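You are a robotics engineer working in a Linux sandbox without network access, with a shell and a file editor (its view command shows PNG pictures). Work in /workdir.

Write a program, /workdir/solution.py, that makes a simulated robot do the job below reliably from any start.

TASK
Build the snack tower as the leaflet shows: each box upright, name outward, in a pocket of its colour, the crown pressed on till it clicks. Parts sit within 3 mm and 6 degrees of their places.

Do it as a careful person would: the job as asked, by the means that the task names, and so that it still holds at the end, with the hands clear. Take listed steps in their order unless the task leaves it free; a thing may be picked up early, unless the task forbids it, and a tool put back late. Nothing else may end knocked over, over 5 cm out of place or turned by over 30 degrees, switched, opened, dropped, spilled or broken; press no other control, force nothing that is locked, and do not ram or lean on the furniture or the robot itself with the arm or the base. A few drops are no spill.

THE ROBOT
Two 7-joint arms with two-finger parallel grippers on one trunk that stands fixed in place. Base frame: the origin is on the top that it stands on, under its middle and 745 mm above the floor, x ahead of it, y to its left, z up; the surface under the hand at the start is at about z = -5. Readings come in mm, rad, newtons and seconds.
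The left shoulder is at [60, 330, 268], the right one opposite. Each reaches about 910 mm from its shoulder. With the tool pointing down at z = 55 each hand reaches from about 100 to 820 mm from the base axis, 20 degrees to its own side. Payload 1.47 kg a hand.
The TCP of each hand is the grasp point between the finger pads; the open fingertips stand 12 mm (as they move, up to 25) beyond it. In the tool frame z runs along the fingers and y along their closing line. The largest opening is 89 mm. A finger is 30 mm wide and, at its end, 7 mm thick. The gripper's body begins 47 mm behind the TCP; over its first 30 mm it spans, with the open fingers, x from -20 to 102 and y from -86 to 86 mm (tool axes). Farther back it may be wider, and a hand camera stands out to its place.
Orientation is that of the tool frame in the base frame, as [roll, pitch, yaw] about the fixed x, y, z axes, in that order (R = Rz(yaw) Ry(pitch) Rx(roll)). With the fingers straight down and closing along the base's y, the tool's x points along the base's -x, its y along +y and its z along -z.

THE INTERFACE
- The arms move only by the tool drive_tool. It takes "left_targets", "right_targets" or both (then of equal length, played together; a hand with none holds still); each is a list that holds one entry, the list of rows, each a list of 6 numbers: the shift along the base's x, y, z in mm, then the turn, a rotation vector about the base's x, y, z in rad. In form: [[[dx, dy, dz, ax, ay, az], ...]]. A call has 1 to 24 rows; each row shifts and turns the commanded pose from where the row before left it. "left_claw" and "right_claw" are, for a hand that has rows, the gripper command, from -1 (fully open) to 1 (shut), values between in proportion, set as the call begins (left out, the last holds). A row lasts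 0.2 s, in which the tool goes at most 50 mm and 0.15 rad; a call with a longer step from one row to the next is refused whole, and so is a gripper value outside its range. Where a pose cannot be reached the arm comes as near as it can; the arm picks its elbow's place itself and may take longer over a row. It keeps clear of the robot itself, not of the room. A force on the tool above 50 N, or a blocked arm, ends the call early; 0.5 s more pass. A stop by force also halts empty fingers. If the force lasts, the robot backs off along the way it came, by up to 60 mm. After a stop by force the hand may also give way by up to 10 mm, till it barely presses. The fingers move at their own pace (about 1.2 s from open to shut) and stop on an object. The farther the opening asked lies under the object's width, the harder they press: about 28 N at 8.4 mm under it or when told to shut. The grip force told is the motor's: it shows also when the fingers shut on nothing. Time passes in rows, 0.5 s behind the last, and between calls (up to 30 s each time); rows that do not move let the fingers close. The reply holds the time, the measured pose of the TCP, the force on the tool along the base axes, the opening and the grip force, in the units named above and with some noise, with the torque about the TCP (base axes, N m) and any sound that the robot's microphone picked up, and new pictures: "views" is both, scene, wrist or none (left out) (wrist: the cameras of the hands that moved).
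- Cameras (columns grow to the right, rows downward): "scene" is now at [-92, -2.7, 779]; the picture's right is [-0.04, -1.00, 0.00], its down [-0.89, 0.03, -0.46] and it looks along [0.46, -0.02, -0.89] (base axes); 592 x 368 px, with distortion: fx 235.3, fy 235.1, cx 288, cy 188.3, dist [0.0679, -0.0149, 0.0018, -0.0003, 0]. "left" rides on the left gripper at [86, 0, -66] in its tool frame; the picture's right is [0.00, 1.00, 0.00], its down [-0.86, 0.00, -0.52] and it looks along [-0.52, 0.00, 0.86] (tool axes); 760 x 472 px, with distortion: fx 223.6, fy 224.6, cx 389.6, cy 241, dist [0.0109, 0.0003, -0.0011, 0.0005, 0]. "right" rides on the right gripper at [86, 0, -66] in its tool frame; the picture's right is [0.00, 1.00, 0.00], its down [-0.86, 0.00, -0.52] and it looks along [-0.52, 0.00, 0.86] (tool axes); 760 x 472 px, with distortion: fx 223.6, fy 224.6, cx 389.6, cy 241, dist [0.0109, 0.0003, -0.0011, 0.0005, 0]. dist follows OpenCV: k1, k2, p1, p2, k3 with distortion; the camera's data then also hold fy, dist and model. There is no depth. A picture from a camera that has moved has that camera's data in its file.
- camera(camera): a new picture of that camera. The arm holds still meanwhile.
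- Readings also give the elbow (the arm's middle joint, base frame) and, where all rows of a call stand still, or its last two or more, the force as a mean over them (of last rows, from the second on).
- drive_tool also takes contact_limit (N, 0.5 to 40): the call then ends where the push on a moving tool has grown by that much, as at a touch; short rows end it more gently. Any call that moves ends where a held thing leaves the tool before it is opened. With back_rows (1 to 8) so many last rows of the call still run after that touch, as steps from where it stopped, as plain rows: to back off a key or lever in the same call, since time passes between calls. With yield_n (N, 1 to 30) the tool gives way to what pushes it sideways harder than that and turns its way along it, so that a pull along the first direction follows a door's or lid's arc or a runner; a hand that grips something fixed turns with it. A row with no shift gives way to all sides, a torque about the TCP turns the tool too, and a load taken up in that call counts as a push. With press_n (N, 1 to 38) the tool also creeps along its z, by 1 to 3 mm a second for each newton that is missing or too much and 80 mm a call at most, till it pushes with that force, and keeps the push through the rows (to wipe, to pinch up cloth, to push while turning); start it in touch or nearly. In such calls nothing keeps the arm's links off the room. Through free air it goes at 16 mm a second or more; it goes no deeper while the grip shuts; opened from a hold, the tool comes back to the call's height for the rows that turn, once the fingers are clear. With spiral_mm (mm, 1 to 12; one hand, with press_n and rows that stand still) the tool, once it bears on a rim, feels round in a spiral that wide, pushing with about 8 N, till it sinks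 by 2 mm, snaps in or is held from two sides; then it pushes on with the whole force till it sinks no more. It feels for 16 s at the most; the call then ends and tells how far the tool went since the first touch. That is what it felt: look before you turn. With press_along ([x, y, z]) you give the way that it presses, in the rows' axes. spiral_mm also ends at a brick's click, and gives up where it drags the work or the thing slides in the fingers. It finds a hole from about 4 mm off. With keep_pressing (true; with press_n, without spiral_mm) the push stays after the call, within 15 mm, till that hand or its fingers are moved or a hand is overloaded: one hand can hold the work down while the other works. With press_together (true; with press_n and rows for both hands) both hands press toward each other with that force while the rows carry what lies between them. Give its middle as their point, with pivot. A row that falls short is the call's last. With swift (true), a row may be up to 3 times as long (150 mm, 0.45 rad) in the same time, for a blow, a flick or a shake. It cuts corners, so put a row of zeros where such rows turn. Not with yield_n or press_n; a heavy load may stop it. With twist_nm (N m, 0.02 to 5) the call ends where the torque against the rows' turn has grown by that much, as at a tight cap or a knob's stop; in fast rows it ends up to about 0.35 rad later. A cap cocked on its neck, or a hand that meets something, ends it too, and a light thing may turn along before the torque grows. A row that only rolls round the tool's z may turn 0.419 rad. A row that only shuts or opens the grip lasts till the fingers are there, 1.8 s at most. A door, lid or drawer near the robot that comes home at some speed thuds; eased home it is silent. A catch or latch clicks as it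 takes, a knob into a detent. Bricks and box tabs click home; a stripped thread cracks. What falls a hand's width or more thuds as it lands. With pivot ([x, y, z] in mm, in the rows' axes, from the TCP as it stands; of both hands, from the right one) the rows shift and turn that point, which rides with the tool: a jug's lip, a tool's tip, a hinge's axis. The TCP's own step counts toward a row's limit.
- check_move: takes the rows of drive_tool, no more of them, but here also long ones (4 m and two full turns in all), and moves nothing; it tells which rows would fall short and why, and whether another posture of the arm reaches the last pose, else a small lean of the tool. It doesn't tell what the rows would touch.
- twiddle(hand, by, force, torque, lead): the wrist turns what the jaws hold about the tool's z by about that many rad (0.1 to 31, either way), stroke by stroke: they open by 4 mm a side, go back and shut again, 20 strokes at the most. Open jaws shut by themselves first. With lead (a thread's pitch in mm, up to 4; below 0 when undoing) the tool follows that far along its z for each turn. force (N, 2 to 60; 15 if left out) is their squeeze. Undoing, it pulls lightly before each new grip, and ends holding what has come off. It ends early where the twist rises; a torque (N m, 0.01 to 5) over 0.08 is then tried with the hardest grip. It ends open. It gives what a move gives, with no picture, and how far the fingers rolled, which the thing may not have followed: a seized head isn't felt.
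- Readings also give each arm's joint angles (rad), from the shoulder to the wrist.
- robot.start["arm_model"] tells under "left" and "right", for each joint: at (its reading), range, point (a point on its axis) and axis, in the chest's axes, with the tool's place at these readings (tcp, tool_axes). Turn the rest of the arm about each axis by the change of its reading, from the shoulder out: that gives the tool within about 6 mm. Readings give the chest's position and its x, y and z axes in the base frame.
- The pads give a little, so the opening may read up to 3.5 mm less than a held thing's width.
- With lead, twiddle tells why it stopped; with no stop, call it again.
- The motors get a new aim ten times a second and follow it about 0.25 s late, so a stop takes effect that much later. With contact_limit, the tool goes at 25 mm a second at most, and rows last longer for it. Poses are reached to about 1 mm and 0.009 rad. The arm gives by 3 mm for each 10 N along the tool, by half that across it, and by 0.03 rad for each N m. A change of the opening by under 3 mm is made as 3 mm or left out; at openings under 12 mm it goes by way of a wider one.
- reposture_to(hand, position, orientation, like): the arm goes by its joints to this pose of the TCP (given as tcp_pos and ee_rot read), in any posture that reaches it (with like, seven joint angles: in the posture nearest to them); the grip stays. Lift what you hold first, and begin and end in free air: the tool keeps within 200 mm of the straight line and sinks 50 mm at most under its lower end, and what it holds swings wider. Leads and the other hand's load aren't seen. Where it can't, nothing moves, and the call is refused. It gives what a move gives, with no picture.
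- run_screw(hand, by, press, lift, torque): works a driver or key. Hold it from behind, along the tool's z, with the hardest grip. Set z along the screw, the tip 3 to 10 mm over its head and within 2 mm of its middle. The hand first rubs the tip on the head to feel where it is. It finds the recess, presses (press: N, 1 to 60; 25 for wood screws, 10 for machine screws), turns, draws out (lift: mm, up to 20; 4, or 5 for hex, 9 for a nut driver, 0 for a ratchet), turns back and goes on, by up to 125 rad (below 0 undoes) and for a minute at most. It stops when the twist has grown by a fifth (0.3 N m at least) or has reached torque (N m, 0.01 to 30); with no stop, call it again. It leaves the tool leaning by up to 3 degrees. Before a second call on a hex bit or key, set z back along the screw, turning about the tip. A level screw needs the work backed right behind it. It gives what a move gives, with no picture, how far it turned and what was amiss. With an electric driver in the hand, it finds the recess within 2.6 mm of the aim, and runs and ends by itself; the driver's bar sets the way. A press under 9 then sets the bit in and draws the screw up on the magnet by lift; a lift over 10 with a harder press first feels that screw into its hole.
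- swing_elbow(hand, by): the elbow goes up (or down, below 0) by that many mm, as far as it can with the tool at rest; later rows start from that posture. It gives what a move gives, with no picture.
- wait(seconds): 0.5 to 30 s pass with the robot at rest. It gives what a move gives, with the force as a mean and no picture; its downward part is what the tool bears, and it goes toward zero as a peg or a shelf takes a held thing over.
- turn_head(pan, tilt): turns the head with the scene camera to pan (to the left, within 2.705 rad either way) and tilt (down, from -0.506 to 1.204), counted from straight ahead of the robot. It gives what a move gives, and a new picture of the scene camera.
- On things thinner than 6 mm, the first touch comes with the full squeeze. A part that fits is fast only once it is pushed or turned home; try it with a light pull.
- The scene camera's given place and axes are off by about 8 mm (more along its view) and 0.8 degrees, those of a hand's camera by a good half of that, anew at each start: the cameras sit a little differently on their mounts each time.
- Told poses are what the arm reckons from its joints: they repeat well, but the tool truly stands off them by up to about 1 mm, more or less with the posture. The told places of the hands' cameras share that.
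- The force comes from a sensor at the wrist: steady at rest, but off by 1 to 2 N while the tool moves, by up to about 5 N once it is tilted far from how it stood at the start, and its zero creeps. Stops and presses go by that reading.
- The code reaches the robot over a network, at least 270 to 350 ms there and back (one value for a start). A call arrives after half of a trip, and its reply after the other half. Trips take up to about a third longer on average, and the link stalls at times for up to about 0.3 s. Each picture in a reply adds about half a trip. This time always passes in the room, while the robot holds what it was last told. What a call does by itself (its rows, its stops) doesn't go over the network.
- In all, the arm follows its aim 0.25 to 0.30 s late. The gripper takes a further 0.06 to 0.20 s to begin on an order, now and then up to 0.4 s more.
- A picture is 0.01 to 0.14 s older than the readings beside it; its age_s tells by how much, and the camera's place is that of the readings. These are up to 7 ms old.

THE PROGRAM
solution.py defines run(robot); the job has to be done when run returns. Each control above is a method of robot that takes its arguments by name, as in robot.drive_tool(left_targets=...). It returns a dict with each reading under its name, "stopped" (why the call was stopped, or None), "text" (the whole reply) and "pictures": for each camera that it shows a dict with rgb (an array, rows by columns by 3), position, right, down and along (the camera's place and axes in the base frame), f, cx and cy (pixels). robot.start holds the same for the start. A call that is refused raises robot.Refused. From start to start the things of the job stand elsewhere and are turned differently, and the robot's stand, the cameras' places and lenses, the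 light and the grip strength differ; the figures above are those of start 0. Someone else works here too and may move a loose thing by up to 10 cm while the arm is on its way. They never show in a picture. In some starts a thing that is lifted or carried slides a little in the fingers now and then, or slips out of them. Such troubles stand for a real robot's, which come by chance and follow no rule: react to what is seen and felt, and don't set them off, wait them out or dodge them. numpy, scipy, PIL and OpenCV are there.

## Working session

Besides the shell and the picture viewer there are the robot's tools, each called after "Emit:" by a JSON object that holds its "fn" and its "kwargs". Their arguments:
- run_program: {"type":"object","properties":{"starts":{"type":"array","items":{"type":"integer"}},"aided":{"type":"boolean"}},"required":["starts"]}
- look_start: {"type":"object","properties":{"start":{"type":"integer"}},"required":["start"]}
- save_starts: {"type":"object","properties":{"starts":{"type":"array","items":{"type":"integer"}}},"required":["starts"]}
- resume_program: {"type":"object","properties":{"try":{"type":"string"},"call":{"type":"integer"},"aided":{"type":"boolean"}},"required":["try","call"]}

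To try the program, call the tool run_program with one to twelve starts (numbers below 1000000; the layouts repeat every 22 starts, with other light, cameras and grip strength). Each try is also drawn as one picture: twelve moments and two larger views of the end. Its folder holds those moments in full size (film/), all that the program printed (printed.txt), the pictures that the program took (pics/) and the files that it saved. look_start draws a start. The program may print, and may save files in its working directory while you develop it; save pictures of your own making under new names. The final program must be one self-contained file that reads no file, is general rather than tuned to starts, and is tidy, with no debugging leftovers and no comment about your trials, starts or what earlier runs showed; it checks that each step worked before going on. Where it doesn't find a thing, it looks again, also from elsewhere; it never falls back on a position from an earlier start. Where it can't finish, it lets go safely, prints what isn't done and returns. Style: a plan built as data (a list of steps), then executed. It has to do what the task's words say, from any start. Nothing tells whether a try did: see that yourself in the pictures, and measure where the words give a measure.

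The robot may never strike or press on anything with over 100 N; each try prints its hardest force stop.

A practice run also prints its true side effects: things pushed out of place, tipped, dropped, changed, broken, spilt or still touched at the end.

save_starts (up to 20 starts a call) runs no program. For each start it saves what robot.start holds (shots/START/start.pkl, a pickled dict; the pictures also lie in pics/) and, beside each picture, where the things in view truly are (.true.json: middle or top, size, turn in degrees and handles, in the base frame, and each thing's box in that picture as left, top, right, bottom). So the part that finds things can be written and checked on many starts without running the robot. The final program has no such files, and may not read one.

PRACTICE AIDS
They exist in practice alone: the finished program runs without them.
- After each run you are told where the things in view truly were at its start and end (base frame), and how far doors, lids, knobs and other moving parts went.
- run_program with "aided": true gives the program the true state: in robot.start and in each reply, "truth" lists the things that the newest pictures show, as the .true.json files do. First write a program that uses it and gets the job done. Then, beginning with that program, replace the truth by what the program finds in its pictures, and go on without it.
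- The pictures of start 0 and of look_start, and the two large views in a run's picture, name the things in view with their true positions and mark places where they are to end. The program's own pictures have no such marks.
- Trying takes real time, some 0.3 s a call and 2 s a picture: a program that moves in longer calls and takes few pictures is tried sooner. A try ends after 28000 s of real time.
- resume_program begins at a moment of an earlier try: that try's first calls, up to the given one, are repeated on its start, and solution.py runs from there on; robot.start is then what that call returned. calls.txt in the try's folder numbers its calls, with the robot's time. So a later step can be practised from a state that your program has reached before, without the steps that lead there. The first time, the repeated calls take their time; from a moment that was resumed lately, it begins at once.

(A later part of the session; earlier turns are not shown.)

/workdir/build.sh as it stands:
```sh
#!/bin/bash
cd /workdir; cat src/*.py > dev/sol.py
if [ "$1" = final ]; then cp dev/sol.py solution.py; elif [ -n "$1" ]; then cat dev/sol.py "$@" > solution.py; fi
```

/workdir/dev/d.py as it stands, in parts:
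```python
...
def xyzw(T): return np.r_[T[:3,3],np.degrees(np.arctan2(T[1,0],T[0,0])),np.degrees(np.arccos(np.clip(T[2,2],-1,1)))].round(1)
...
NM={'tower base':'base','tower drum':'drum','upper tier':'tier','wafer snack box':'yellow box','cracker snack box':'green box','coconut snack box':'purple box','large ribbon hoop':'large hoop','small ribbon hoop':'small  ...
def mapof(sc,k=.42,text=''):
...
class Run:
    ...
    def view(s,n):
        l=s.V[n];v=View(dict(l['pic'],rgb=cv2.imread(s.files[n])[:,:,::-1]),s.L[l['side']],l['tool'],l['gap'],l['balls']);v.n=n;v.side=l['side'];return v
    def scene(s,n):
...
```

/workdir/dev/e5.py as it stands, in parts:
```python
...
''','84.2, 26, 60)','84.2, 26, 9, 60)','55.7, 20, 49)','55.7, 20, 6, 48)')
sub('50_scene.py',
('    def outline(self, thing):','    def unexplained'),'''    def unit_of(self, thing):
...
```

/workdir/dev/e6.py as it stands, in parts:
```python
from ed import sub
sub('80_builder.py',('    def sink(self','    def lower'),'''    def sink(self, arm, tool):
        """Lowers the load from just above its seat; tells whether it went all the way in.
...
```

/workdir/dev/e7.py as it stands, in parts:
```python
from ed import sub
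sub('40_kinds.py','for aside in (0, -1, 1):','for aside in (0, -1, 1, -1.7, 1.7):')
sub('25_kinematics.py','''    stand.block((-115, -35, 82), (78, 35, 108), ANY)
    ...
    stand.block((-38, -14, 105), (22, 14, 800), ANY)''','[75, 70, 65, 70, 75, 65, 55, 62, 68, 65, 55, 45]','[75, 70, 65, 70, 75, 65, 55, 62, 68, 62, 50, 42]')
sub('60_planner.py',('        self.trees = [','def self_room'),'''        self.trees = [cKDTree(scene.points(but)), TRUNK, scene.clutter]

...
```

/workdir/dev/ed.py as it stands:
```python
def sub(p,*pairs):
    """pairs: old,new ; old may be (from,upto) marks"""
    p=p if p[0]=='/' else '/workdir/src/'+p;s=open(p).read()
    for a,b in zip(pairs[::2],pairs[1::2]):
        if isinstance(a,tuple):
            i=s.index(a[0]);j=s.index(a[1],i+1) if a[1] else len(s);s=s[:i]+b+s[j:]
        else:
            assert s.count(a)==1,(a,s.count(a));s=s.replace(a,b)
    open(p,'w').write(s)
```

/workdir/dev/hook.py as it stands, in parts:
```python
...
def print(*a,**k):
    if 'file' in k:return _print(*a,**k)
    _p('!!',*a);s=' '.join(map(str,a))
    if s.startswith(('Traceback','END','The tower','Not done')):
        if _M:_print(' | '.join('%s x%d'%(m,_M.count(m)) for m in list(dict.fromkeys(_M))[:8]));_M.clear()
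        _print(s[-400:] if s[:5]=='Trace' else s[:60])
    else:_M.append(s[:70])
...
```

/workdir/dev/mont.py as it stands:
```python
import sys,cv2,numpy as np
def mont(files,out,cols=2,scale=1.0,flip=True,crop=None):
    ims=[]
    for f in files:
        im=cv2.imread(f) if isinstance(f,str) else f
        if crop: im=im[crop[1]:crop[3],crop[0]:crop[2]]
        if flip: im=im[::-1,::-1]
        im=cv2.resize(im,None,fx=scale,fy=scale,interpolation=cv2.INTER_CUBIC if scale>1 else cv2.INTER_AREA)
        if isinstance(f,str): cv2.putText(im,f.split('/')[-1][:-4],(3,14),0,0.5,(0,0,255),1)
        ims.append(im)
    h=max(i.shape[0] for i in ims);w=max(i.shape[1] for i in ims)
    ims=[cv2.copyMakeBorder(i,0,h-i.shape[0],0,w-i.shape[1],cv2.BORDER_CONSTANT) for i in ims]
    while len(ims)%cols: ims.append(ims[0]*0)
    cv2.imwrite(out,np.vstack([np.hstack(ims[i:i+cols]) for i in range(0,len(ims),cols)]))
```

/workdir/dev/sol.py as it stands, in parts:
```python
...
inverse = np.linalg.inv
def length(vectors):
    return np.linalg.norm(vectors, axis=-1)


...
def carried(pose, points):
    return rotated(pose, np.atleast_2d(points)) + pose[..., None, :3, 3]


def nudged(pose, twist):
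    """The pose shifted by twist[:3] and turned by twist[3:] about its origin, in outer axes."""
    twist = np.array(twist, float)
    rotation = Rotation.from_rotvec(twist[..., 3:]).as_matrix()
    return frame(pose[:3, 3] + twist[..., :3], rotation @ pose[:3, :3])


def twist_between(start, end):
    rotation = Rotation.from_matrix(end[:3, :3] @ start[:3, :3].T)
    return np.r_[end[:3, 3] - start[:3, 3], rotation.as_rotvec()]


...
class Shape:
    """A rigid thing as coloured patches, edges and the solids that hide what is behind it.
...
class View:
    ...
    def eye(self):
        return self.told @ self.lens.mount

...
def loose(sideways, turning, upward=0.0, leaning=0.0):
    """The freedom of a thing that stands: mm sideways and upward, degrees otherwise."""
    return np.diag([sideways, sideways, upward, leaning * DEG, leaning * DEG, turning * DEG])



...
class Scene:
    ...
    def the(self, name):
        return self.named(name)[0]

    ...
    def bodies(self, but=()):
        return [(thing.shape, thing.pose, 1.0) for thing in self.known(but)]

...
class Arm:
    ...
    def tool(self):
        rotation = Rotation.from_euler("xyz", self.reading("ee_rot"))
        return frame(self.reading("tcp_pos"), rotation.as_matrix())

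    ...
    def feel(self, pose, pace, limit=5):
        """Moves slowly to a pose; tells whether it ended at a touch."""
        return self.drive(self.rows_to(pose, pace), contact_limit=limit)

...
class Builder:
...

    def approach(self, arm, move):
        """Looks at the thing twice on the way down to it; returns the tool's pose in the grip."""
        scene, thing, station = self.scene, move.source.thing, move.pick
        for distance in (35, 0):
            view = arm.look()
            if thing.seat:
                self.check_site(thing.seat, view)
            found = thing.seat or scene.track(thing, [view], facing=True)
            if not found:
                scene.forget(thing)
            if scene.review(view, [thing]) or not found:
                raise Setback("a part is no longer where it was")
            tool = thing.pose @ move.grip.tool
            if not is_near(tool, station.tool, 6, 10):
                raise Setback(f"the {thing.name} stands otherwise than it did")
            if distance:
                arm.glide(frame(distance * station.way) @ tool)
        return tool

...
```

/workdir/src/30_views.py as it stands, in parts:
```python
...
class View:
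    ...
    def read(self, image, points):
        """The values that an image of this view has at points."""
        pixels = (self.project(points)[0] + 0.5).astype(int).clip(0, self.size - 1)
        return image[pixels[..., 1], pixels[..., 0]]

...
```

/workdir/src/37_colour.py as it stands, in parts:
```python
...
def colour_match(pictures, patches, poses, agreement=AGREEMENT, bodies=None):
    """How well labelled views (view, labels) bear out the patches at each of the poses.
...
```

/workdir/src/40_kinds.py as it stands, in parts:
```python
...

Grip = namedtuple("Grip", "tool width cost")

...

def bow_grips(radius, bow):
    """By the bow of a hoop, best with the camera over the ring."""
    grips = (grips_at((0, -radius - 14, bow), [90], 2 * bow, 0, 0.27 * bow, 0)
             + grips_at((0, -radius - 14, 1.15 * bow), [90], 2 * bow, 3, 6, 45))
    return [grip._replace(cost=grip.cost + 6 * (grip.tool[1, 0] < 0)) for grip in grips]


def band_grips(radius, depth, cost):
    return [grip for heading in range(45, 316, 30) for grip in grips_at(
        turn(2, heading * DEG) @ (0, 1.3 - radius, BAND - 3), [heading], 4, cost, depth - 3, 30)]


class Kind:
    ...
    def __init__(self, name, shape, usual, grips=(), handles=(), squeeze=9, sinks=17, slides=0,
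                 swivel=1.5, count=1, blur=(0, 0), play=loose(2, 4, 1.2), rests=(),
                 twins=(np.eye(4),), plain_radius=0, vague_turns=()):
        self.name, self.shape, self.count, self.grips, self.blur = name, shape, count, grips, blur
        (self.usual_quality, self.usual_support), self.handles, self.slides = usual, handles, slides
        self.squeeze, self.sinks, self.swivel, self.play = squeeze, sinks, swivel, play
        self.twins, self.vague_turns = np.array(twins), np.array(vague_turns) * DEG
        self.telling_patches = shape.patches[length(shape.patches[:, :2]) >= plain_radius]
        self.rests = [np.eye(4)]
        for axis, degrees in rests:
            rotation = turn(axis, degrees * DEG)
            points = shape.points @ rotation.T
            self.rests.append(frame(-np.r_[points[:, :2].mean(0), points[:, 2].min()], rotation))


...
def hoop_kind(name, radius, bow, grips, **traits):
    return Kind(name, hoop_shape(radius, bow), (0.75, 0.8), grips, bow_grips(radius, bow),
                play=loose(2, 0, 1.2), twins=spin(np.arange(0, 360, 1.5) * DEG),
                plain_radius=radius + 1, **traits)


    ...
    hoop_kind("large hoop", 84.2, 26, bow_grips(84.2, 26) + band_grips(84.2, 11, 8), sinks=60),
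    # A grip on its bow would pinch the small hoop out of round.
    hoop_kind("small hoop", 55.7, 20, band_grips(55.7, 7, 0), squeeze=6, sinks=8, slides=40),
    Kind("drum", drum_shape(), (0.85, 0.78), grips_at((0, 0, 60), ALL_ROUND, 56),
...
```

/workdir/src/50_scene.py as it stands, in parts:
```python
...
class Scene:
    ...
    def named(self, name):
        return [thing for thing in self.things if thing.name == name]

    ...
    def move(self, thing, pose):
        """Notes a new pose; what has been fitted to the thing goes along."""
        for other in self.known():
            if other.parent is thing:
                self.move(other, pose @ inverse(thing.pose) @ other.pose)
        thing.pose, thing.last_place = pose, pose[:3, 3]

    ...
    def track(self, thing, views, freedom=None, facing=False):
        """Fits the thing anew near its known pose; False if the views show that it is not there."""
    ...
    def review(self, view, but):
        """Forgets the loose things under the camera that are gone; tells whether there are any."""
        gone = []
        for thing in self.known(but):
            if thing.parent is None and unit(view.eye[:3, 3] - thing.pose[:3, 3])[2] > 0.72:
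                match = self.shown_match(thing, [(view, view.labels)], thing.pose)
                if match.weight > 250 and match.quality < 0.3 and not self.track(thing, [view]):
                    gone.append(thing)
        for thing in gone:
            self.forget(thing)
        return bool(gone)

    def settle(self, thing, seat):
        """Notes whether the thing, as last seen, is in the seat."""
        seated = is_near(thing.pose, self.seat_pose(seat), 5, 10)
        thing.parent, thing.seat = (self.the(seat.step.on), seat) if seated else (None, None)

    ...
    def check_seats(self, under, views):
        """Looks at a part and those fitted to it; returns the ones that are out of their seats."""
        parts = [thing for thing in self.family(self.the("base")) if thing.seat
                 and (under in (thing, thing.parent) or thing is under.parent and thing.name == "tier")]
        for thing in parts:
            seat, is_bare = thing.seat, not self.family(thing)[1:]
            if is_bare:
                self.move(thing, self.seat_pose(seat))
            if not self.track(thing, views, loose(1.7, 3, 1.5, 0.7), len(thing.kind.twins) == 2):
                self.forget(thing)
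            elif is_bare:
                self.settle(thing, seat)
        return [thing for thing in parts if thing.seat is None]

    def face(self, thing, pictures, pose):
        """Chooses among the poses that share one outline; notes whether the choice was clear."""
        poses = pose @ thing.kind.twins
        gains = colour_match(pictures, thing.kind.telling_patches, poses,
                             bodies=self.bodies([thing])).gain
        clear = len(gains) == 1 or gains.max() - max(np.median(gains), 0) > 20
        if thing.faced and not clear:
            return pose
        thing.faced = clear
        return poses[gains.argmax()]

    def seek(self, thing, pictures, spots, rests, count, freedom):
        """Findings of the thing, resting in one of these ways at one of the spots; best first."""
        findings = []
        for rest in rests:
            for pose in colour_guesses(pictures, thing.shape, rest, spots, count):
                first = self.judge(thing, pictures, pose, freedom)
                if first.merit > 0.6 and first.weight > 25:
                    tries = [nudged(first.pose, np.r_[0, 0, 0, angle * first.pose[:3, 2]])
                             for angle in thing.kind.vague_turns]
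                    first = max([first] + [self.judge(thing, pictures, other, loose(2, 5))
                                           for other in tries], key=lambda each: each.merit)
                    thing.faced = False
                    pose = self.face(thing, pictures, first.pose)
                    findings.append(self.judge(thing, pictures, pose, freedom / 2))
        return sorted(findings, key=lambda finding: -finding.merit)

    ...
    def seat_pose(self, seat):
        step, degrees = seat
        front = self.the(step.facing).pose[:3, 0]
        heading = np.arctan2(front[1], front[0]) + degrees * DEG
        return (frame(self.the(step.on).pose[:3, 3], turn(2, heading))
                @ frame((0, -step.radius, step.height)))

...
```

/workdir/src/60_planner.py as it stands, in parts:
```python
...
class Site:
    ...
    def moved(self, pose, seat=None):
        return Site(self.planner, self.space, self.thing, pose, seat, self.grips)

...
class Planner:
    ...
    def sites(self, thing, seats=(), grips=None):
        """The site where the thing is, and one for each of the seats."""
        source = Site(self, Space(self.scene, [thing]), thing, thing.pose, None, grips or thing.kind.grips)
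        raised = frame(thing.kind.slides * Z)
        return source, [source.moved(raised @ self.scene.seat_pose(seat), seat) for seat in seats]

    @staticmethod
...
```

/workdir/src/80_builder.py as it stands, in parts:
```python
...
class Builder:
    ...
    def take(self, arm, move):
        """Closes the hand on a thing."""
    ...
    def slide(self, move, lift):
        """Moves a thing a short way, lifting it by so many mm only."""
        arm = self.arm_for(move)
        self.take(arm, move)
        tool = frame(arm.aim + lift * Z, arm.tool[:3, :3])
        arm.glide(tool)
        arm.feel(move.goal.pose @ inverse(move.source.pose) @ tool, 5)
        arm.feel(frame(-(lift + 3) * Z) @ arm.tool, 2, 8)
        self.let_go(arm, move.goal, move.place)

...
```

View /tmp/a.png

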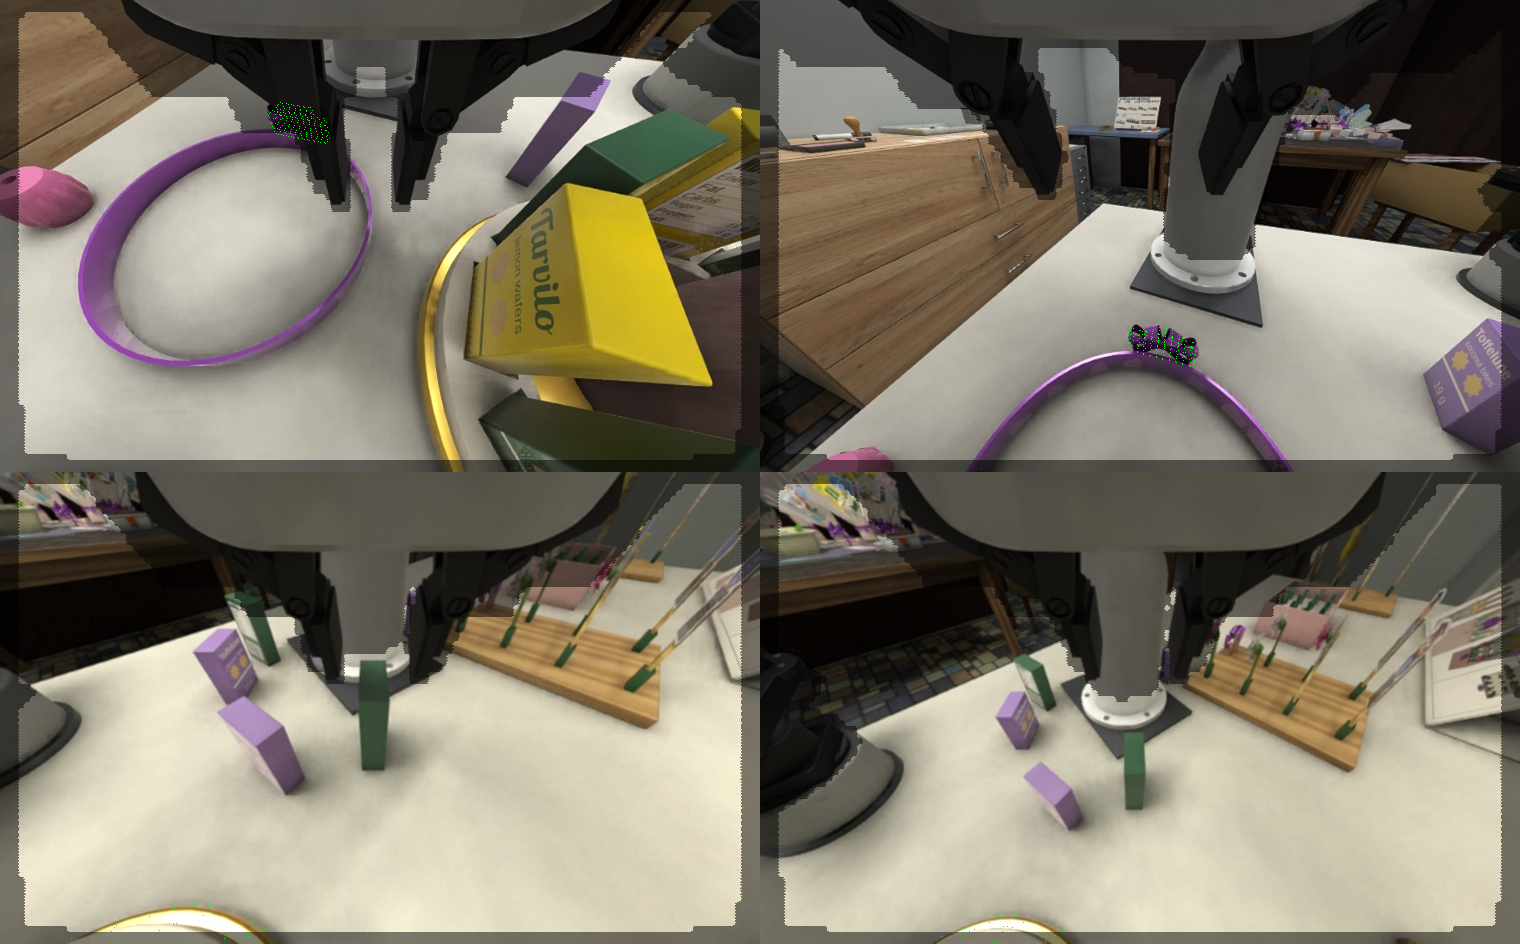

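```bash
cd /workdir/dev && sed -n '/def hides/,/^class Assembly/p' ../src/20_shapes.py | head -50; sed -n '/def shows/,/def blank/p' ../src/30_views.py;  grep -n "AGREEMENT" -B1 -A12 ../src/37_colour.py | head -40; cat > t46.py <<'E'
from d import *
def est(sc,t,views,pose):
    poses=pose@t.kind.twins;pics=[(v,v.labels) for v in views]
    band=copy(t.shape);band.blocks=[]
    out=[]
    for B in (sc.bodies([t]),sc.bodies([t])+[(band,pose,0.5)]):
        m=colour_match(pics,t.kind.telling_patches,poses,bodies=B);i=m.gain.argmax()
        out.append('%6.1f g%4d q%.2f w%4d (w0 %4d q0 %5.2f)'%((i*1.5+180)%360-180,m.gain[i],m.quality[i],m.weight[i],m.weight[0],m.quality[0]))
    return ' | '.join(out)
for r in sys.argv[1:]:
    R=Run(r);tr=open(R.dir+'/trace.txt').read().split('\n')
    for l in tr:
        if 'track' in l and 'hoop' in l and 'OK' in l:
            ns=eval(l[l.index('['):l.index(']')+1]);name=l.split()[1]+' hoop'
            if len(ns)!=3:continue
            sc=R.scene(min(ns[-1]+1,len(R.V)-1));t=sc.the(name)
            if not t.seat:continue
            print(r[-11:],name[:5],ns[0],est(sc,t,[R.view(n) for n in ns],t.pose),[round((x['yaw']-xyzw(t.pose)[3]+180)%360-180) for x in R.V[ns[0]]['truth'] if NM.get(x['name'])==name])
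E
OMP_NUM_THREADS=1 python t46.py 019_start{0,3,6,10,15} 022_start{2,5,12,14,18} 2>&1 | cut -c1-170
```

```text
    def hides(self, points, eye, grown):
        """Which points the solids, grown by so much, hide from the eye (all in own frame)."""
        rays = eye - points + 1e-7
        hidden = np.zeros(len(points), bool)
        for low, high in self.blocks:
            a, b = (np.subtract(low, grown) - points) / rays, (np.add(high, grown) - points) / rays
            near, far = np.minimum(a, b).max(1), np.maximum(a, b).min(1)
            hidden |= np.maximum(near, 0) < np.minimum(far, 1)
        flat = (rays[:, :2] ** 2).sum(1)
        nearest = -(points[:, :2] * rays[:, :2]).sum(1) / flat
        for radius, foot, top, hollow in self.rounds:
            radius = radius if hollow else radius + grown
            square = nearest ** 2 - ((points[:, :2] ** 2).sum(1) - radius ** 2) / flat
            half = np.sqrt(np.maximum(square, 0))
            a, b = ((level - points[:, 2]) / rays[:, 2] for level in (foot - grown, top + grown))
            near, far = np.minimum(a, b).clip(0, 1), np.maximum(a, b).clip(0, 1)
            if hollow:
                hit = np.any([(near < t) & (t < far) for t in (nearest - half, nearest + half)], 0)
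            else:
                hit = np.maximum(near, nearest - half) < np.minimum(far, nearest + half)
            hidden |= hit & (square > 0)
        return hidden


class Assembly(Shape):
    def hides(self, points, eye, grown):
        return np.any([shape.hides(carried(inverse(pose), points), carried(inverse(pose), eye), grown)
                       for shape, pose in self.members], 0)


def add_pockets(shape, colours, radius, floor, top):
    for k, colour in enumerate(colours):
        along, inward, _ = turn(2, 2 * np.pi * k / len(colours)).T
        middle = -radius * inward
        offsets = shape.patches[:, :3] - middle
        inside = (abs(offsets @ along) < 23) & (abs(offsets @ inward) < 11)
        shape.patches[inside, 6] = ANY
        shape.rectangle(middle + top * Z, 22.4 * along, 10.4 * inward, 6)
        shape.face(middle + floor * Z, 22 * along, 10 * inward, colour)


def base_shape():
    shape = Shape()
    shape.lathe([(95, 0), (95, 14), (88.5, 14)], GOLD)
    shape.lathe([(88.5, 14), (88.5, 30), (55.4, 30)], PALE)
    shape.lathe([(50, 14), (12, 14)], GOLD)
    shape.block((-7, -7, 14), (7, 7, 28), ANY, edged=False)
    add_pockets(shape, (YELLOW, GREEN) * 4, 68, 14, 30)
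    shape.circle(88.5, 30)
    shape.circle(55.4, 30)
    def shows(self, points, bodies):
        """Which points are in the picture and hidden by neither the robot nor the bodies."""
        pixels, _ = self.project(points)
        shown = ((pixels > 6) & (pixels < self.size - 7)).all(1)
        eye = self.eye[:3, 3]
        rays, centres = points - eye, self.balls[:, :3] - eye
        ahead = np.clip(unit(rays) @ centres.T, 0, length(rays)[:, None])
        shown &= ((centres ** 2).sum(1) - 2 * ahead * (unit(rays) @ centres.T) + ahead ** 2
                  > self.balls[:, 3] ** 2).all(1)
        for shape, pose, grown in [(self.hand, self.tool, 0.7)] + bodies:
            if shown.any():
                back = inverse(pose)
                shown[shown] = ~shape.hides(carried(back, points[shown]), carried(back, eye), grown)
        return shown

    @cached_property
    def light(self):
        """The picture in proportion to the light, where a blurred edge keeps its place."""
        return self.rgb.astype(np.float32) ** 2 / 255

    @cached_property
    def labels(self):
        """The colour class of each pixel."""
        image = cv2.GaussianBlur(self.rgb.astype(np.float32), (0, 0), 0.8)
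        burnt = image > 251
        image /= self.lens.white
        image = np.where(burnt, image.max(2, keepdims=True), image)
        red, green, blue = cv2.split(np.log(image + 8))
        chroma, hue = cv2.cartToPolar(red - (green + blue) / 2, 0.866 * (green - blue),
                                      angleInDegrees=True)
        labels = np.where(chroma < 0.16, PALE, OTHER).astype(np.uint8)
        for label, (first, last, least) in HUES.items():
            labels[((hue - first) % 360 < last - first) & (chroma > least)] = label
        labels[burnt.any(2) & np.isin(labels, (PALE, OTHER, GREEN))] = GLARE
        columns, rows = self.size // 6
        pixels = lattice(spread(rows, 1), spread(columns, 1))[:, ::-1] * self.size
        rays = np.c_[(pixels - self.centre) / self.focal, np.ones(len(pixels))]
        sinking = np.maximum(-rotated(self.eye, rays)[:, 2], 0.3)
        shown = self.shows(carried(self.eye, rays * (0.8 * self.eye[2, 3] / sinking)[:, None]), [])
        return labels * cv2.resize(shown.reshape(rows, columns).astype(np.uint8), tuple(self.size))

    def read(self, image, points):
        """The values that an image of this view has at points."""
        pixels = (self.project(points)[0] + 0.5).astype(int).clip(0, self.size - 1)
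        return image[pixels[..., 1], pixels[..., 0]]

    def blank(self, labels, shape, pose):
17-
18:AGREEMENT = agreement_table()
19-Match = namedtuple("Match", "gain quality weight")
20-
21-
22:def colour_match(pictures, patches, poses, agreement=AGREEMENT, bodies=None):
23-    """How well labelled views (view, labels) bear out the patches at each of the poses.
24-
25-    If bodies are given, the patches that they hide are left out.
26-    """
27-    points, areas = carried(poses, patches[:, :3]), rotated(poses, patches[:, 3:6])
28-    colours = patches[:, 6].astype(int)
29-    gain, most = np.zeros((2,) + poses.shape[:-2])
30-    for view, labels in pictures:
31-        rays = view.eye[:3, 3] - points
32-        pixels = np.maximum((areas * rays).sum(-1), 0) / length(rays) ** 3 * view.focal.prod()
33-        if bodies is not None:
34-            pixels[pixels > 0] *= view.shows((points + unit(areas))[pixels > 0], bodies)
--
65-    patches = patches[patches[:, 5] > -0.1]
66:    lenient = np.where(AGREEMENT < -1, AGREEMENT, AGREEMENT.clip(0))
67-    for share, kept in ((16, max(300, len(spots) // 12)), (120, None)):
68-        match = colour_match(pictures, patches[:share], frame(spots), lenient)
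69-        spots = spots[np.argsort(-match.gain / (match.weight + 0.1 * match.weight.max() + 1e-9))[:kept]]
70-    guesses = []
71-    while len(spots) and len(guesses) < count:
72-        poses = frame(spots[0], turn(2, np.arange(0, 360, 7.5) * DEG)) @ rest
73-        for scales in ((1, 0.5), (0.5, 0.2)):
74-            pose = poses[colour_match(pictures, thinned(shape.patches, 400), poses).gain.argmax()]
75-            pose = fit_colours(pictures, shape, pose, loose(8, 12), scales)
76-            poses[:, :3, 3] = pose[:3, 3]
77-        guesses.append(pose)
78-        spots = spots[length(spots - spots[0]) > 32]
019_start0 large 75    3.0 g 440 q0.32 w1354 (w0 1341 q0  0.31) |    3.0 g 443 q0.32 w1346 (w0 1333 q0  0.31) [0]
019_start0 small 120   -1.5 g 567 q0.56 w 999 (w0 1011 q0  0.52) |   -1.5 g 567 q0.56 w 999 (w0 1011 q0  0.52) []
019_start3 large 85   -3.0 g 632 q0.64 w 967 (w0  965 q0  0.57) |   -3.0 g 632 q0.64 w 967 (w0  965 q0  0.57) [-1]
019_start3 small 133    0.0 g 549 q0.56 w 966 (w0  966 q0  0.56) |    0.0 g 549 q0.56 w 966 (w0  966 q0  0.56) []
019_start6 large 81    0.0 g 577 q0.43 w1310 (w0 1310 q0  0.43) |    0.0 g 569 q0.43 w1302 (w0 1302 q0  0.43) [0]
019_start6 small 132    3.0 g 520 q0.50 w1013 (w0 1029 q0  0.49) |    3.0 g 520 q0.50 w1013 (w0 1029 q0  0.49) []
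019_start6 small 138    3.0 g 689 q0.65 w1041 (w0 1033 q0  0.64) |    3.0 g 689 q0.65 w1041 (w0 1033 q0  0.64) []
019_start6 small 144    3.0 g 644 q0.63 w1010 (w0  999 q0  0.55) |    3.0 g 637 q0.62 w1003 (w0  999 q0  0.55) []
019_start10 small 122    0.0 g 511 q0.53 w 950 (w0  950 q0  0.53) |    0.0 g 511 q0.53 w 950 (w0  950 q0  0.53) []
019_start10 small 128    1.5 g 510 q0.43 w1168 (w0 1163 q0  0.43) |    3.0 g 511 q0.44 w1154 (w0 1163 q0  0.43) []
019_start15 large 76    1.5 g 648 q0.52 w1233 (w0 1284 q0  0.42) |    1.5 g 648 q0.52 w1233 (w0 1276 q0  0.43) [0]
019_start15 small 113   -1.5 g 594 q0.55 w1052 (w0 1067 q0  0.53) |   -1.5 g 594 q0.55 w1052 (w0 1067 q0  0.53) []
019_start15 small 119    1.5 g 687 q0.57 w1196 (w0 1166 q0  0.48) |    1.5 g 684 q0.57 w1188 (w0 1166 q0  0.48) []
022_start2 large 75    1.5 g 614 q0.45 w1339 (w0 1411 q0  0.32) |    1.5 g 614 q0.45 w1339 (w0 1402 q0  0.32) [1]
022_start2 small 121    4.5 g 546 q0.52 w1028 (w0  991 q0  0.46) |    4.5 g 546 q0.52 w1028 (w0  991 q0  0.46) []
022_start2 small 127    1.5 g 594 q0.58 w1007 (w0 1019 q0  0.53) |    1.5 g 594 q0.58 w1007 (w0 1019 q0  0.53) []
022_start5 large 79    1.5 g 676 q0.47 w1409 (w0 1390 q0  0.47) |    1.5 g 676 q0.47 w1409 (w0 1390 q0  0.47) [0]
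022_start5 small 126    1.5 g 599 q0.50 w1184 (w0 1204 q0  0.42) |    1.5 g 603 q0.50 w1178 (w0 1194 q0  0.43) [0]
022_start12 large 90    0.0 g 491 q0.36 w1336 (w0 1336 q0  0.36) |    0.0 g 482 q0.36 w1327 (w0 1327 q0  0.36) [0]
022_start12 small 131   -1.5 g 540 q0.53 w1004 (w0  992 q0  0.53) |   -1.5 g 540 q0.53 w1004 (w0  992 q0  0.53) []
022_start12 small 137    3.0 g 602 q0.53 w1108 (w0 1087 q0  0.43) |    3.0 g 602 q0.53 w1108 (w0 1081 q0  0.44) []
022_start14 large 77    0.0 g 470 q0.47 w 990 (w0  990 q0  0.47) |    0.0 g 470 q0.47 w 990 (w0  990 q0  0.47) [0]
022_start14 small 116    0.0 g 494 q0.44 w1108 (w0 1108 q0  0.44) |    0.0 g 487 q0.44 w1099 (w0 1099 q0  0.44) []
022_start18 large 82    0.0 g 671 q0.51 w1297 (w0 1297 q0  0.51) |    0.0 g 671 q0.51 w1297 (w0 1297 q0  0.51) [0]
022_start18 small 135    0.0 g 593 q0.49 w1197 (w0 1197 q0  0.49) |    0.0 g 588 q0.49 w1187 (w0 1187 q0  0.49) []
022_start18 small 141    0.0 g 661 q0.58 w1126 (w0 1126 q0  0.58) |    0.0 g 660 q0.58 w1123 (w0 1123 q0  0.58) []
```

```bash
cd /workdir/dev && sed -n 1,17p ../src/37_colour.py; grep -n "^HUES" -A4 ../src/*.py; cat > t46.py <<'E'
from d import *
A=np.arange(0,360,1.5);wrap=lambda a:(a+180)%360-180
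def est(sc,t,views,pose):
    poses=pose@t.kind.twins;pics=[(v,v.labels) for v in views]
    m=colour_match(pics,t.kind.telling_patches,poses,bodies=sc.bodies([t]));i=m.gain.argmax();out=[wrap(A[i])]
    for g in (m.gain,m.gain/(m.weight+0.3*m.weight[i])):
      for f in (.6,0,):
        d=wrap(A-A[i]);w=(g-f*g[i]).clip(0)*(abs(d)<30);out.append(wrap(A[i]+(w*d).sum()/w.sum()))
    return np.array(out),m.quality[i],m.weight[i],m.weight[[(i-12)%240,(i+12)%240]].min()/m.weight[i]
E={}
for r in sys.argv[1:]:
    R=Run(r);tr=open(R.dir+'/trace.txt').read().split('\n')
    for l in tr:
        if 'track' in l and 'hoop' in l and 'OK' in l:
            ns=eval(l[l.index('['):l.index(']')+1]);name=l.split()[1]+' hoop'
            sc=R.scene(min(ns[-1]+1,len(R.V)-1));t=sc.the(name);tru=[x['yaw'] for x in R.V[ns[0]]['truth'] if NM.get(x['name'])==name]
            if len(ns)==3 and t.seat:key='seat '+name
            elif R.V[ns[0]]['by']=='approach' and tru and not t.seat and len(ns)==1:
                key='app';sc=R.scene(ns[0]);t=sc.the(name);t.pose=[x for x in R.V[ns[0]]['tracked'] if sc.things[x[0]] is t][0][2]
            else:continue
            e,q,w,side=est(sc,t,[R.view(n) for n in ns],t.pose)
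            if tru:e=wrap(e+xyzw(t.pose)[3]-tru[0])
            if key=='app' and abs(e).max()>3:print(r,ns,e,round(q,2),round(w),round(side,2))
            if abs(e).max()<9:E.setdefault(key,[]).append(e)
for k,e in E.items():e=np.array(e);print(k,len(e),e.mean(0),e.std(0),abs(e).max(0))
E
OMP_NUM_THREADS=1 python t46.py 019_start{0,3,6,9,10,15} 022_start{2,5,8,12,14,18} 2>&1 | cut -c1-170
```

```text
def agreement_table():
    """How well each colour seen (column) bears out each colour expected (row)."""
    table = np.full((ANY + 1, ANY + 1), -0.4)
    white = [PALE, GLARE]
    table[:, white] = -0.8
    np.fill_diagonal(table, 1)
    table[[PALE, LABEL]], table[[BARE, ANY]], table[:, UNSEEN] = -0.6, 0, 0
    for expected, seen, value in (
            (PALE, white, 0.1), (LABEL, white, 0.3), (GOLD, YELLOW, 1), (GOLD, [WOOD, GLARE], 0.1),
            (GOLD, PALE, -0.3), (BARE, WOOD, -2), (LILAC, VIOLET, 0.5), (LILAC, GLARE, -0.4),
            (VIOLET, LILAC, 0.3), (PINK, [MAGENTA, GLARE], 0), (MAGENTA, PINK, 0.5),
            (WOOD, PINK, 0.1)):
        table[expected, seen] = value
    return table


../src/30_views.py:4:HUES = {WOOD: (24, 45, 0.18), YELLOW: (45, 85, 0.22), GREEN: (85, 175, 0.07),
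../src/30_views.py-5-        LILAC: (245, 280, 0.1), VIOLET: (280, 306, 0.1), PINK: (325, 378, 0.085),
../src/30_views.py-6-        MAGENTA: (306, 340, 0.19)}
../src/30_views.py-7-
../src/30_views.py-8-
019_start9 [80] [ 1.7   1.52 -1.5  -1.91 -4.13] 0.83 1127 0.55
022_start8 [72] [-3.6  -2.53 -2.59 -2.91 -2.99] 0.71 1308 0.95
022_start8 [74] [-3.6  -2.73 -2.64 -3.09 -3.02] 0.75 1297 0.96
022_start18 [71] [-0.6  -1.23 -2.72 -1.27 -3.39] 0.92 890 0.79
022_start18 [72] [-0.6   0.47 -1.93 -2.54 -4.64] 0.94 1003 0.52
app 38 [-0.29 -0.04 -0.16 -0.22 -0.34] [1.13 0.83 0.95 0.97 1.37] [3.6  2.73 2.72 3.09 4.64]
seat large hoop 11 [0.37 0.35 0.37 0.38 0.37] [1.3  0.8  0.98 0.8  1.01] [3.1  1.43 1.7  1.41 1.78]
seat small hoop 21 [0.59 0.75 0.83 0.62 0.73] [2.2  1.69 1.9  1.67 1.94] [4.5  4.23 3.95 3.76 3.78]
```

```bash
cd /workdir/dev && cat > e1.py <<'E'
from ed import sub
sub('50_scene.py',('        gains = colour_match(pictures, thing.kind.telling_patches','    def seek'),'''        gains, qualities, weights = colour_match(pictures, thing.kind.telling_patches, poses,
                                                 bodies=self.bodies([thing]))
        best = gains.argmax()
        clear = len(gains) == 1 or gains[best] - max(np.median(gains), 0) > 20
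        if len(gains) > 2:
            clear &= qualities[best] > 0.55 or weights[0] > 0.6 * weights[best] or not thing.faced
            near = np.arange(best - 30, best + 31)
            peak = (gains.take(near, mode="wrap") - 0.6 * gains[best]).clip(1e-9)
            best = round(np.average(near, weights=peak)) % len(gains)
        if thing.faced and not clear:
            return pose
        thing.faced = clear
        return poses[best]

''',
'''                if match.weight > 250 and match.quality < 0.3 and not self.track(thing, [view]):''',
'''                in_view = (view.read(view.labels, carried(thing.pose, thing.shape.points)) != UNSEEN).mean()
                if (in_view > 0.5 and match.weight > 250 and match.quality < 0.3
                        and not self.track(thing, [view])):''',
'''self.seat_pose(seat), 5, 10)''','''self.seat_pose(seat), 5, 180 if thing.kind.handles else 10)''',
'''loose(1.7, 3, 1.5, 0.7), len(thing.kind.twins) == 2):''','''loose(1.7, 3, 1.5, 0.7), facing=True):''')
sub('40_kinds.py','np.arange(0, 360, 1.5)','np.arange(360)',
'Grip = namedtuple("Grip", "tool width cost")','Grip = namedtuple("Grip", "tool width cost deforms", defaults=(False,))',
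'''def bow_grips(radius, bow):''','''def bow_grips(radius, bow, deforms=False):''',
'''grip._replace(cost=grip.cost + 6 * (grip.tool[1, 0] < 0)) for grip in grips]''','''grip._replace(cost=grip.cost + 6 * (grip.tool[1, 0] < 0), deforms=deforms)
            for grip in grips]''',
'''    # A grip on its bow would pinch the small hoop out of round.
    hoop_kind("small hoop", 55.7, 20, band_grips(55.7, 7, 0), squeeze=6, sinks=8, slides=40),''',
'''    hoop_kind("small hoop", 55.7, 20, bow_grips(55.7, 20, deforms=True) + band_grips(55.7, 7, 0),
              squeeze=6, sinks=8, slides=40),''')
sub('60_planner.py','''        return source, [source.moved(raised @ self.scene.seat_pose(seat), seat) for seat in seats]
''','''        goals = [source.moved(raised @ self.scene.seat_pose(seat), seat) for seat in seats]
        for goal in goals:
            goal.least_costs[[grip.deforms for grip in goal.grips]] = np.inf
        return source, goals
''')
sub('80_builder.py','''        arm.feel(move.goal.pose @ inverse(move.source.pose) @ tool, 5)
''','''        twist = twist_between(move.source.pose, move.goal.pose)
        for share in np.linspace(0, 1, int(length(twist[3:]) / 0.25) + 2)[1:]:
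            arm.feel(nudged(move.source.pose, share * twist) @ inverse(move.source.pose) @ tool, 5)
''')
E
python e1.py; cd ..; ./build.sh; cd dev; cat > t45.py <<'E'
from d import *
R=Run('022_start16')
for n in (70,71,73,74):
    v=R.view(n);sc=R.scene(71);t=sc.the('large hoop');m=colour_match([(v,v.labels)],t.kind.telling_patches,t.pose@t.kind.twins,bodies=sc.bodies([t]));i=m.gain.argmax();print(i,m.quality[i],m.weight[i],m.weight[0],sc.track(t,[v],facing=True),xyzw(t.pose))
R=Run('022_start20')
for n in (61,69):
    v=R.view(n);sc=R.scene(n);print(sc.review(v,[]))
E
OMP_NUM_THREADS=1 python t45.py; cd ../runs; for f in 01[689]*/trace.txt 022*/trace.txt; do awk -v f=$f '/^MOVE/{if(p){print "    next:",substr($0,1,130);p=0};m=$0} /slipped|shifted in/{print f,substr(m,1,130); print "   ",$0;p=1}' $f | head -9; done
```

```text
0 0.8389843588293026 306.4725056800348 306.4725056800348 True [ 294.9 -330.9   -3.6  -80.5    0. ]
16 0.8865496857846146 156.28862589159513 62.02633713928152 True [ 295.  -330.6   -3.5  -67.5    0. ]
0 0.8516709957785343 373.43855511523964 373.43855511523964 True [ 295.  -330.8   -3.7  -80.5    0. ]
15 0.8863709531197462 156.0113329215609 47.257019500577364 True [ 294.6 -330.6   -3.5  -67.5    0. ]
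False
False
016_start3/trace.txt MOVE call 319 t692 large hoop left 0 c2 w52 g0 lean 0/0 [320.1  98.6 -11. ] [ 269.2 -120.    19. ]
    !! fit large hoop: the large hoop has shifted in the hand
016_start3/trace.txt MOVE call 319 t692 large hoop left 0 c2 w52 g0 lean 0/0 [320.1  98.6 -11. ] [ 269.2 -120.    19. ]
    !! fit large hoop: the large hoop has shifted in the hand
016_start3/trace.txt MOVE call 319 t692 large hoop left 0 c2 w52 g0 lean 0/0 [320.1  98.6 -11. ] [ 269.2 -120.    19. ]
    !! fit large hoop: the large hoop has shifted in the hand
016_start3/trace.txt MOVE call 319 t692 large hoop left 0 c2 w52 g0 lean 0/0 [320.1  98.6 -11. ] [ 269.2 -120.    19. ]
    !! fit large hoop: the large hoop has shifted in the hand
016_start3/trace.txt MOVE call 319 t692 large hoop left 0 c2 w52 g0 lean 0/0 [320.1  98.6 -11. ] [ 269.2 -120.    19. ]
016_start5/trace.txt MOVE call 213 t460 large hoop right 0 c14 w52 g3 lean 15/15 [ 320.3 -609.1   -8.1] [ 326.3 -403.8   21.9]
    !! fit large hoop: the large hoop has shifted in the hand
016_start5/trace.txt MOVE call 213 t460 large hoop right 0 c14 w52 g3 lean 15/15 [ 320.3 -609.1   -8.1] [ 326.3 -403.8   21.9]
    !! fit large hoop: the large hoop has shifted in the hand
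016_start5/trace.txt MOVE call 213 t460 large hoop right 0 c14 w52 g3 lean 15/15 [ 320.3 -609.1   -8.1] [ 326.3 -403.8   21.9]
    !! fit large hoop: the large hoop has shifted in the hand
016_start5/trace.txt MOVE call 213 t460 large hoop right 0 c14 w52 g3 lean 15/15 [ 320.3 -609.1   -8.1] [ 326.3 -403.8   21.9]
    !! fit large hoop: the large hoop has shifted in the hand
016_start5/trace.txt MOVE call 213 t460 large hoop right 0 c14 w52 g3 lean 15/15 [ 320.3 -609.1   -8.1] [ 326.3 -403.8   21.9]
018_start11/trace.txt MOVE call 136 t339 yellow box left 270 c3 w42 g1 lean 15/15 [344.1 352.3  -2.1] [321.5  57.7  12.9]
    !! fit yellow box: the yellow box slipped out of the hand
    next: MOVE call 153 t375 yellow box left RELAY c33 w42 g5 lean 15/75 [363.5 283.8   6.8] [332.  242.   -2.2]
018_start11/trace.txt MOVE call 252 t580 green box right 315 c3 w18 g0 lean 15/15 [ 64.4 110.5  -2.1] [279.1  29.5  13.2]
    !! fit green box: the green box slipped out of the hand
    next: MOVE call 277 t639 green box right 315 c3 w18 g0 lean 15/15 [ 65.3 110.4  -2.1] [279.1  29.5  13.2]
018_start15/trace.txt MOVE call 400 t921 large hoop left RELAY c10 w52 g3 lean 15/15 [329.9 -87.8  15.7] [224.  146.   -8.6]
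    !! inspect tier: the large hoop slipped out of the hand
018_start3/trace.txt MOVE call 454 t1000 large hoop right RELAY c0 w52 g0 lean 0/0 [199.6 110.1 -11. ] [200. 110. -11.]
    !! fit purple box: the large hoop slipped out of the hand
    next: MOVE call 484 t1071 large hoop right RELAY c0 w52 g0 lean 0/0 [231.  107.3 -10.7] [200. 110. -11.]
018_start3/trace.txt MOVE call 1084 t2088 large hoop right RELAY c0 w52 g0 lean 0/0 [198.6 111.6 -11. ] [200. 110. -11.]
    !! fit purple box: the large hoop slipped out of the hand
    next: MOVE call 1104 t2127 large hoop right RELAY c2 w52 g0 lean 0/0 [197.8  91.8 -10.7] [200. 110. -11.]
019_start11/trace.txt MOVE call 49 t141 drum left 0 c0 w56 g0 lean 0/0 [273.2 124.4  -1.7] [334.   -9.2  11.9]
    !! fit drum: the drum slipped out of the hand
    next: MOVE call 66 t188 drum right 0 c0 w56 g0 lean 0/0 [270.  123.9  -2. ] [334.   -9.2  11.9]
019_start3/trace.txt MOVE call 355 t789 purple box right 90 c8 w42 g2 lean 0/0 [244.2 264.6 -10.7] [ 267.1 -151.5   88.4]
    !! fit purple box: the purple box slipped out of the hand
    next: MOVE call 376 t832 purple box right 90 c8 w42 g2 lean 0/0 [243.9 264.4 -10.5] [ 267.1 -151.5   88.4]
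019_start6/trace.txt MOVE call 342 t758 purple box right 270 c1 w42 g1 lean 0/0 [332.8   2.4  -1.2] [ 322.8 -187.1   96.3]
    !! fit purple box: the purple box slipped out of the hand
    next: MOVE call 359 t795 purple box right 270 c1 w42 g1 lean 0/0 [331.4 -13.4  -0.8] [ 322.8 -187.1   96.3]
022_start12/trace.txt MOVE call 65 t176 yellow box left 0 c1 w18 g0 lean 0/0 [255.1 -56.   -4.9] [ 292.7 -239.4    9.3]
    !! fit yellow box: the yellow box slipped out of the hand
    next: MOVE call 84 t219 yellow box right 270 c1 w18 g0 lean 0/0 [ 457.5 -337.3   -5.3] [ 364.2 -303.7    9.3]
022_start12/trace.txt MOVE call 257 t620 green box right 135 c6 w18 g0 lean 15/15 [ 440.6 -201.3   -5.3] [ 251.1 -357.8    8.9]
    !! fit green box: the green box slipped out of the hand
    next: MOVE call 277 t662 green box right 135 c6 w18 g0 lean 15/15 [ 438.8 -202.1   -4.9] [ 251.1 -357.8    8.9]
022_start7/trace.txt MOVE call 251 t553 green box left 225 c10 w18 g0 lean 15/15 [ 123.1 -235.1   -6.2] [ 229.6 -351.4    7.1]
    !! fit green box: the green box slipped out of the hand
    next: MOVE call 271 t597 purple box left RELAY c0 w18 g0 lean 0/0 [ 233.7 -228.7   -7. ] [152.    2.   -6.5]
```

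```bash
cd /workdir/dev && cat > e1.py <<'E'
from ed import sub
sub('50_scene.py','''        gains, qualities, weights = colour_match(pictures, thing.kind.telling_patches, poses,
                                                 bodies=self.bodies([thing]))
''','''        bodies = self.bodies([thing]) + [(thing.kind.plain_part, pose, 2.0)]
        gains, qualities, weights = colour_match(pictures, thing.kind.telling_patches, poses,
                                                 bodies=bodies)
''')
sub('40_kinds.py','''        self.rests = [np.eye(4)]
''','''        self.plain_part = Shape()
        self.plain_part.rounds = [solid for solid in shape.rounds if solid[0] < plain_radius]
        self.rests = [np.eye(4)]
''')
E
python e1.py; cd ..; ./build.sh; cd dev; OMP_NUM_THREADS=1 python t45.py; cat > t47.py <<'E'
from d import *
for r,nm in (('022_start7','green box'),('022_start20','purple box')):
    R=Run(r)
    for n in range(len(R.V)-1,0,-1):
        sc=R.scene(n);th=[t for t in sc.named(nm) if t.seat is None and t.pose is not None]
        if th:break
    print(r,n,[t.pose[:3] for t in th],[(x['centre'],x['yaw'],x['tilt']) for x in R.V[n]['truth'] if NM.get(x['name'])==nm])
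    pickle.dump((r,n),open(f'/tmp/{r}.pkl','wb'))
    c=th[0].pose[:3,3];k=2.2;im=mapof(sc,k);x,y=int((1000-c[1])*k),int((900-c[0])*k);im=cv2.erode(im,np.ones((3,3)))[y-400:y+330,x-380:x+380];cv2.imwrite(f'/tmp/{r}.png',im)
mont(['/tmp/022_start7.png','/tmp/022_start20.png'],'/tmp/a.png',flip=False)
E
OMP_NUM_THREADS=1 python t47.py
```

```text
0 0.8389843588293026 306.4725056800348 306.4725056800348 True [ 294.9 -330.9   -3.6  -82.5    0. ]
16 0.8865496857846146 156.28862589159513 62.02633713928152 True [ 295.  -330.6   -3.5  -82.5    0. ]
0 0.8516709957785343 373.43855511523964 373.43855511523964 True [ 295.  -330.8   -3.7  -82.5    0. ]
15 0.8863709531197462 156.0113329215609 47.257019500577364 True [ 294.6 -330.6   -3.5  -82.5    0. ]
False
False
022_start7 88 [array([[   0.  ,    0.12,   -0.99,  160.02],
       [  -0.  ,    0.99,    0.12, -224.24],
       [   1.  ,    0.  ,    0.  ,   14.27]])] [([324.0, -370.0, 45.0], 123.0, 0), ([304.0, -464.0, 45.0], 33.0, 0), ([210.0, -446.0, 45.0], -57.0, 0), ([123.0, -219.0, 14.0], -95.0, 90)]
022_start20 128 [array([[  0.4 ,   0.92,   0.  ,  54.21],
       [ -0.92,   0.4 ,   0.  , 427.33],
       [  0.  ,   0.  ,   1.  ,  -6.25]]), array([[  0.98,  -0.21,   0.  , 293.92],
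       [  0.21,   0.98,  -0.  ,  34.72],
       [ -0.  ,   0.  ,   1.  ,  91.23]])] [([55.0, 427.0, 24.0], -68.0, 0), ([294.0, 34.0, 122.0], 12.0, 0), ([250.0, 61.0, 122.0], -77.0, 0), ([321.0, 78.0, 122.0], 103.0, 0)]
```

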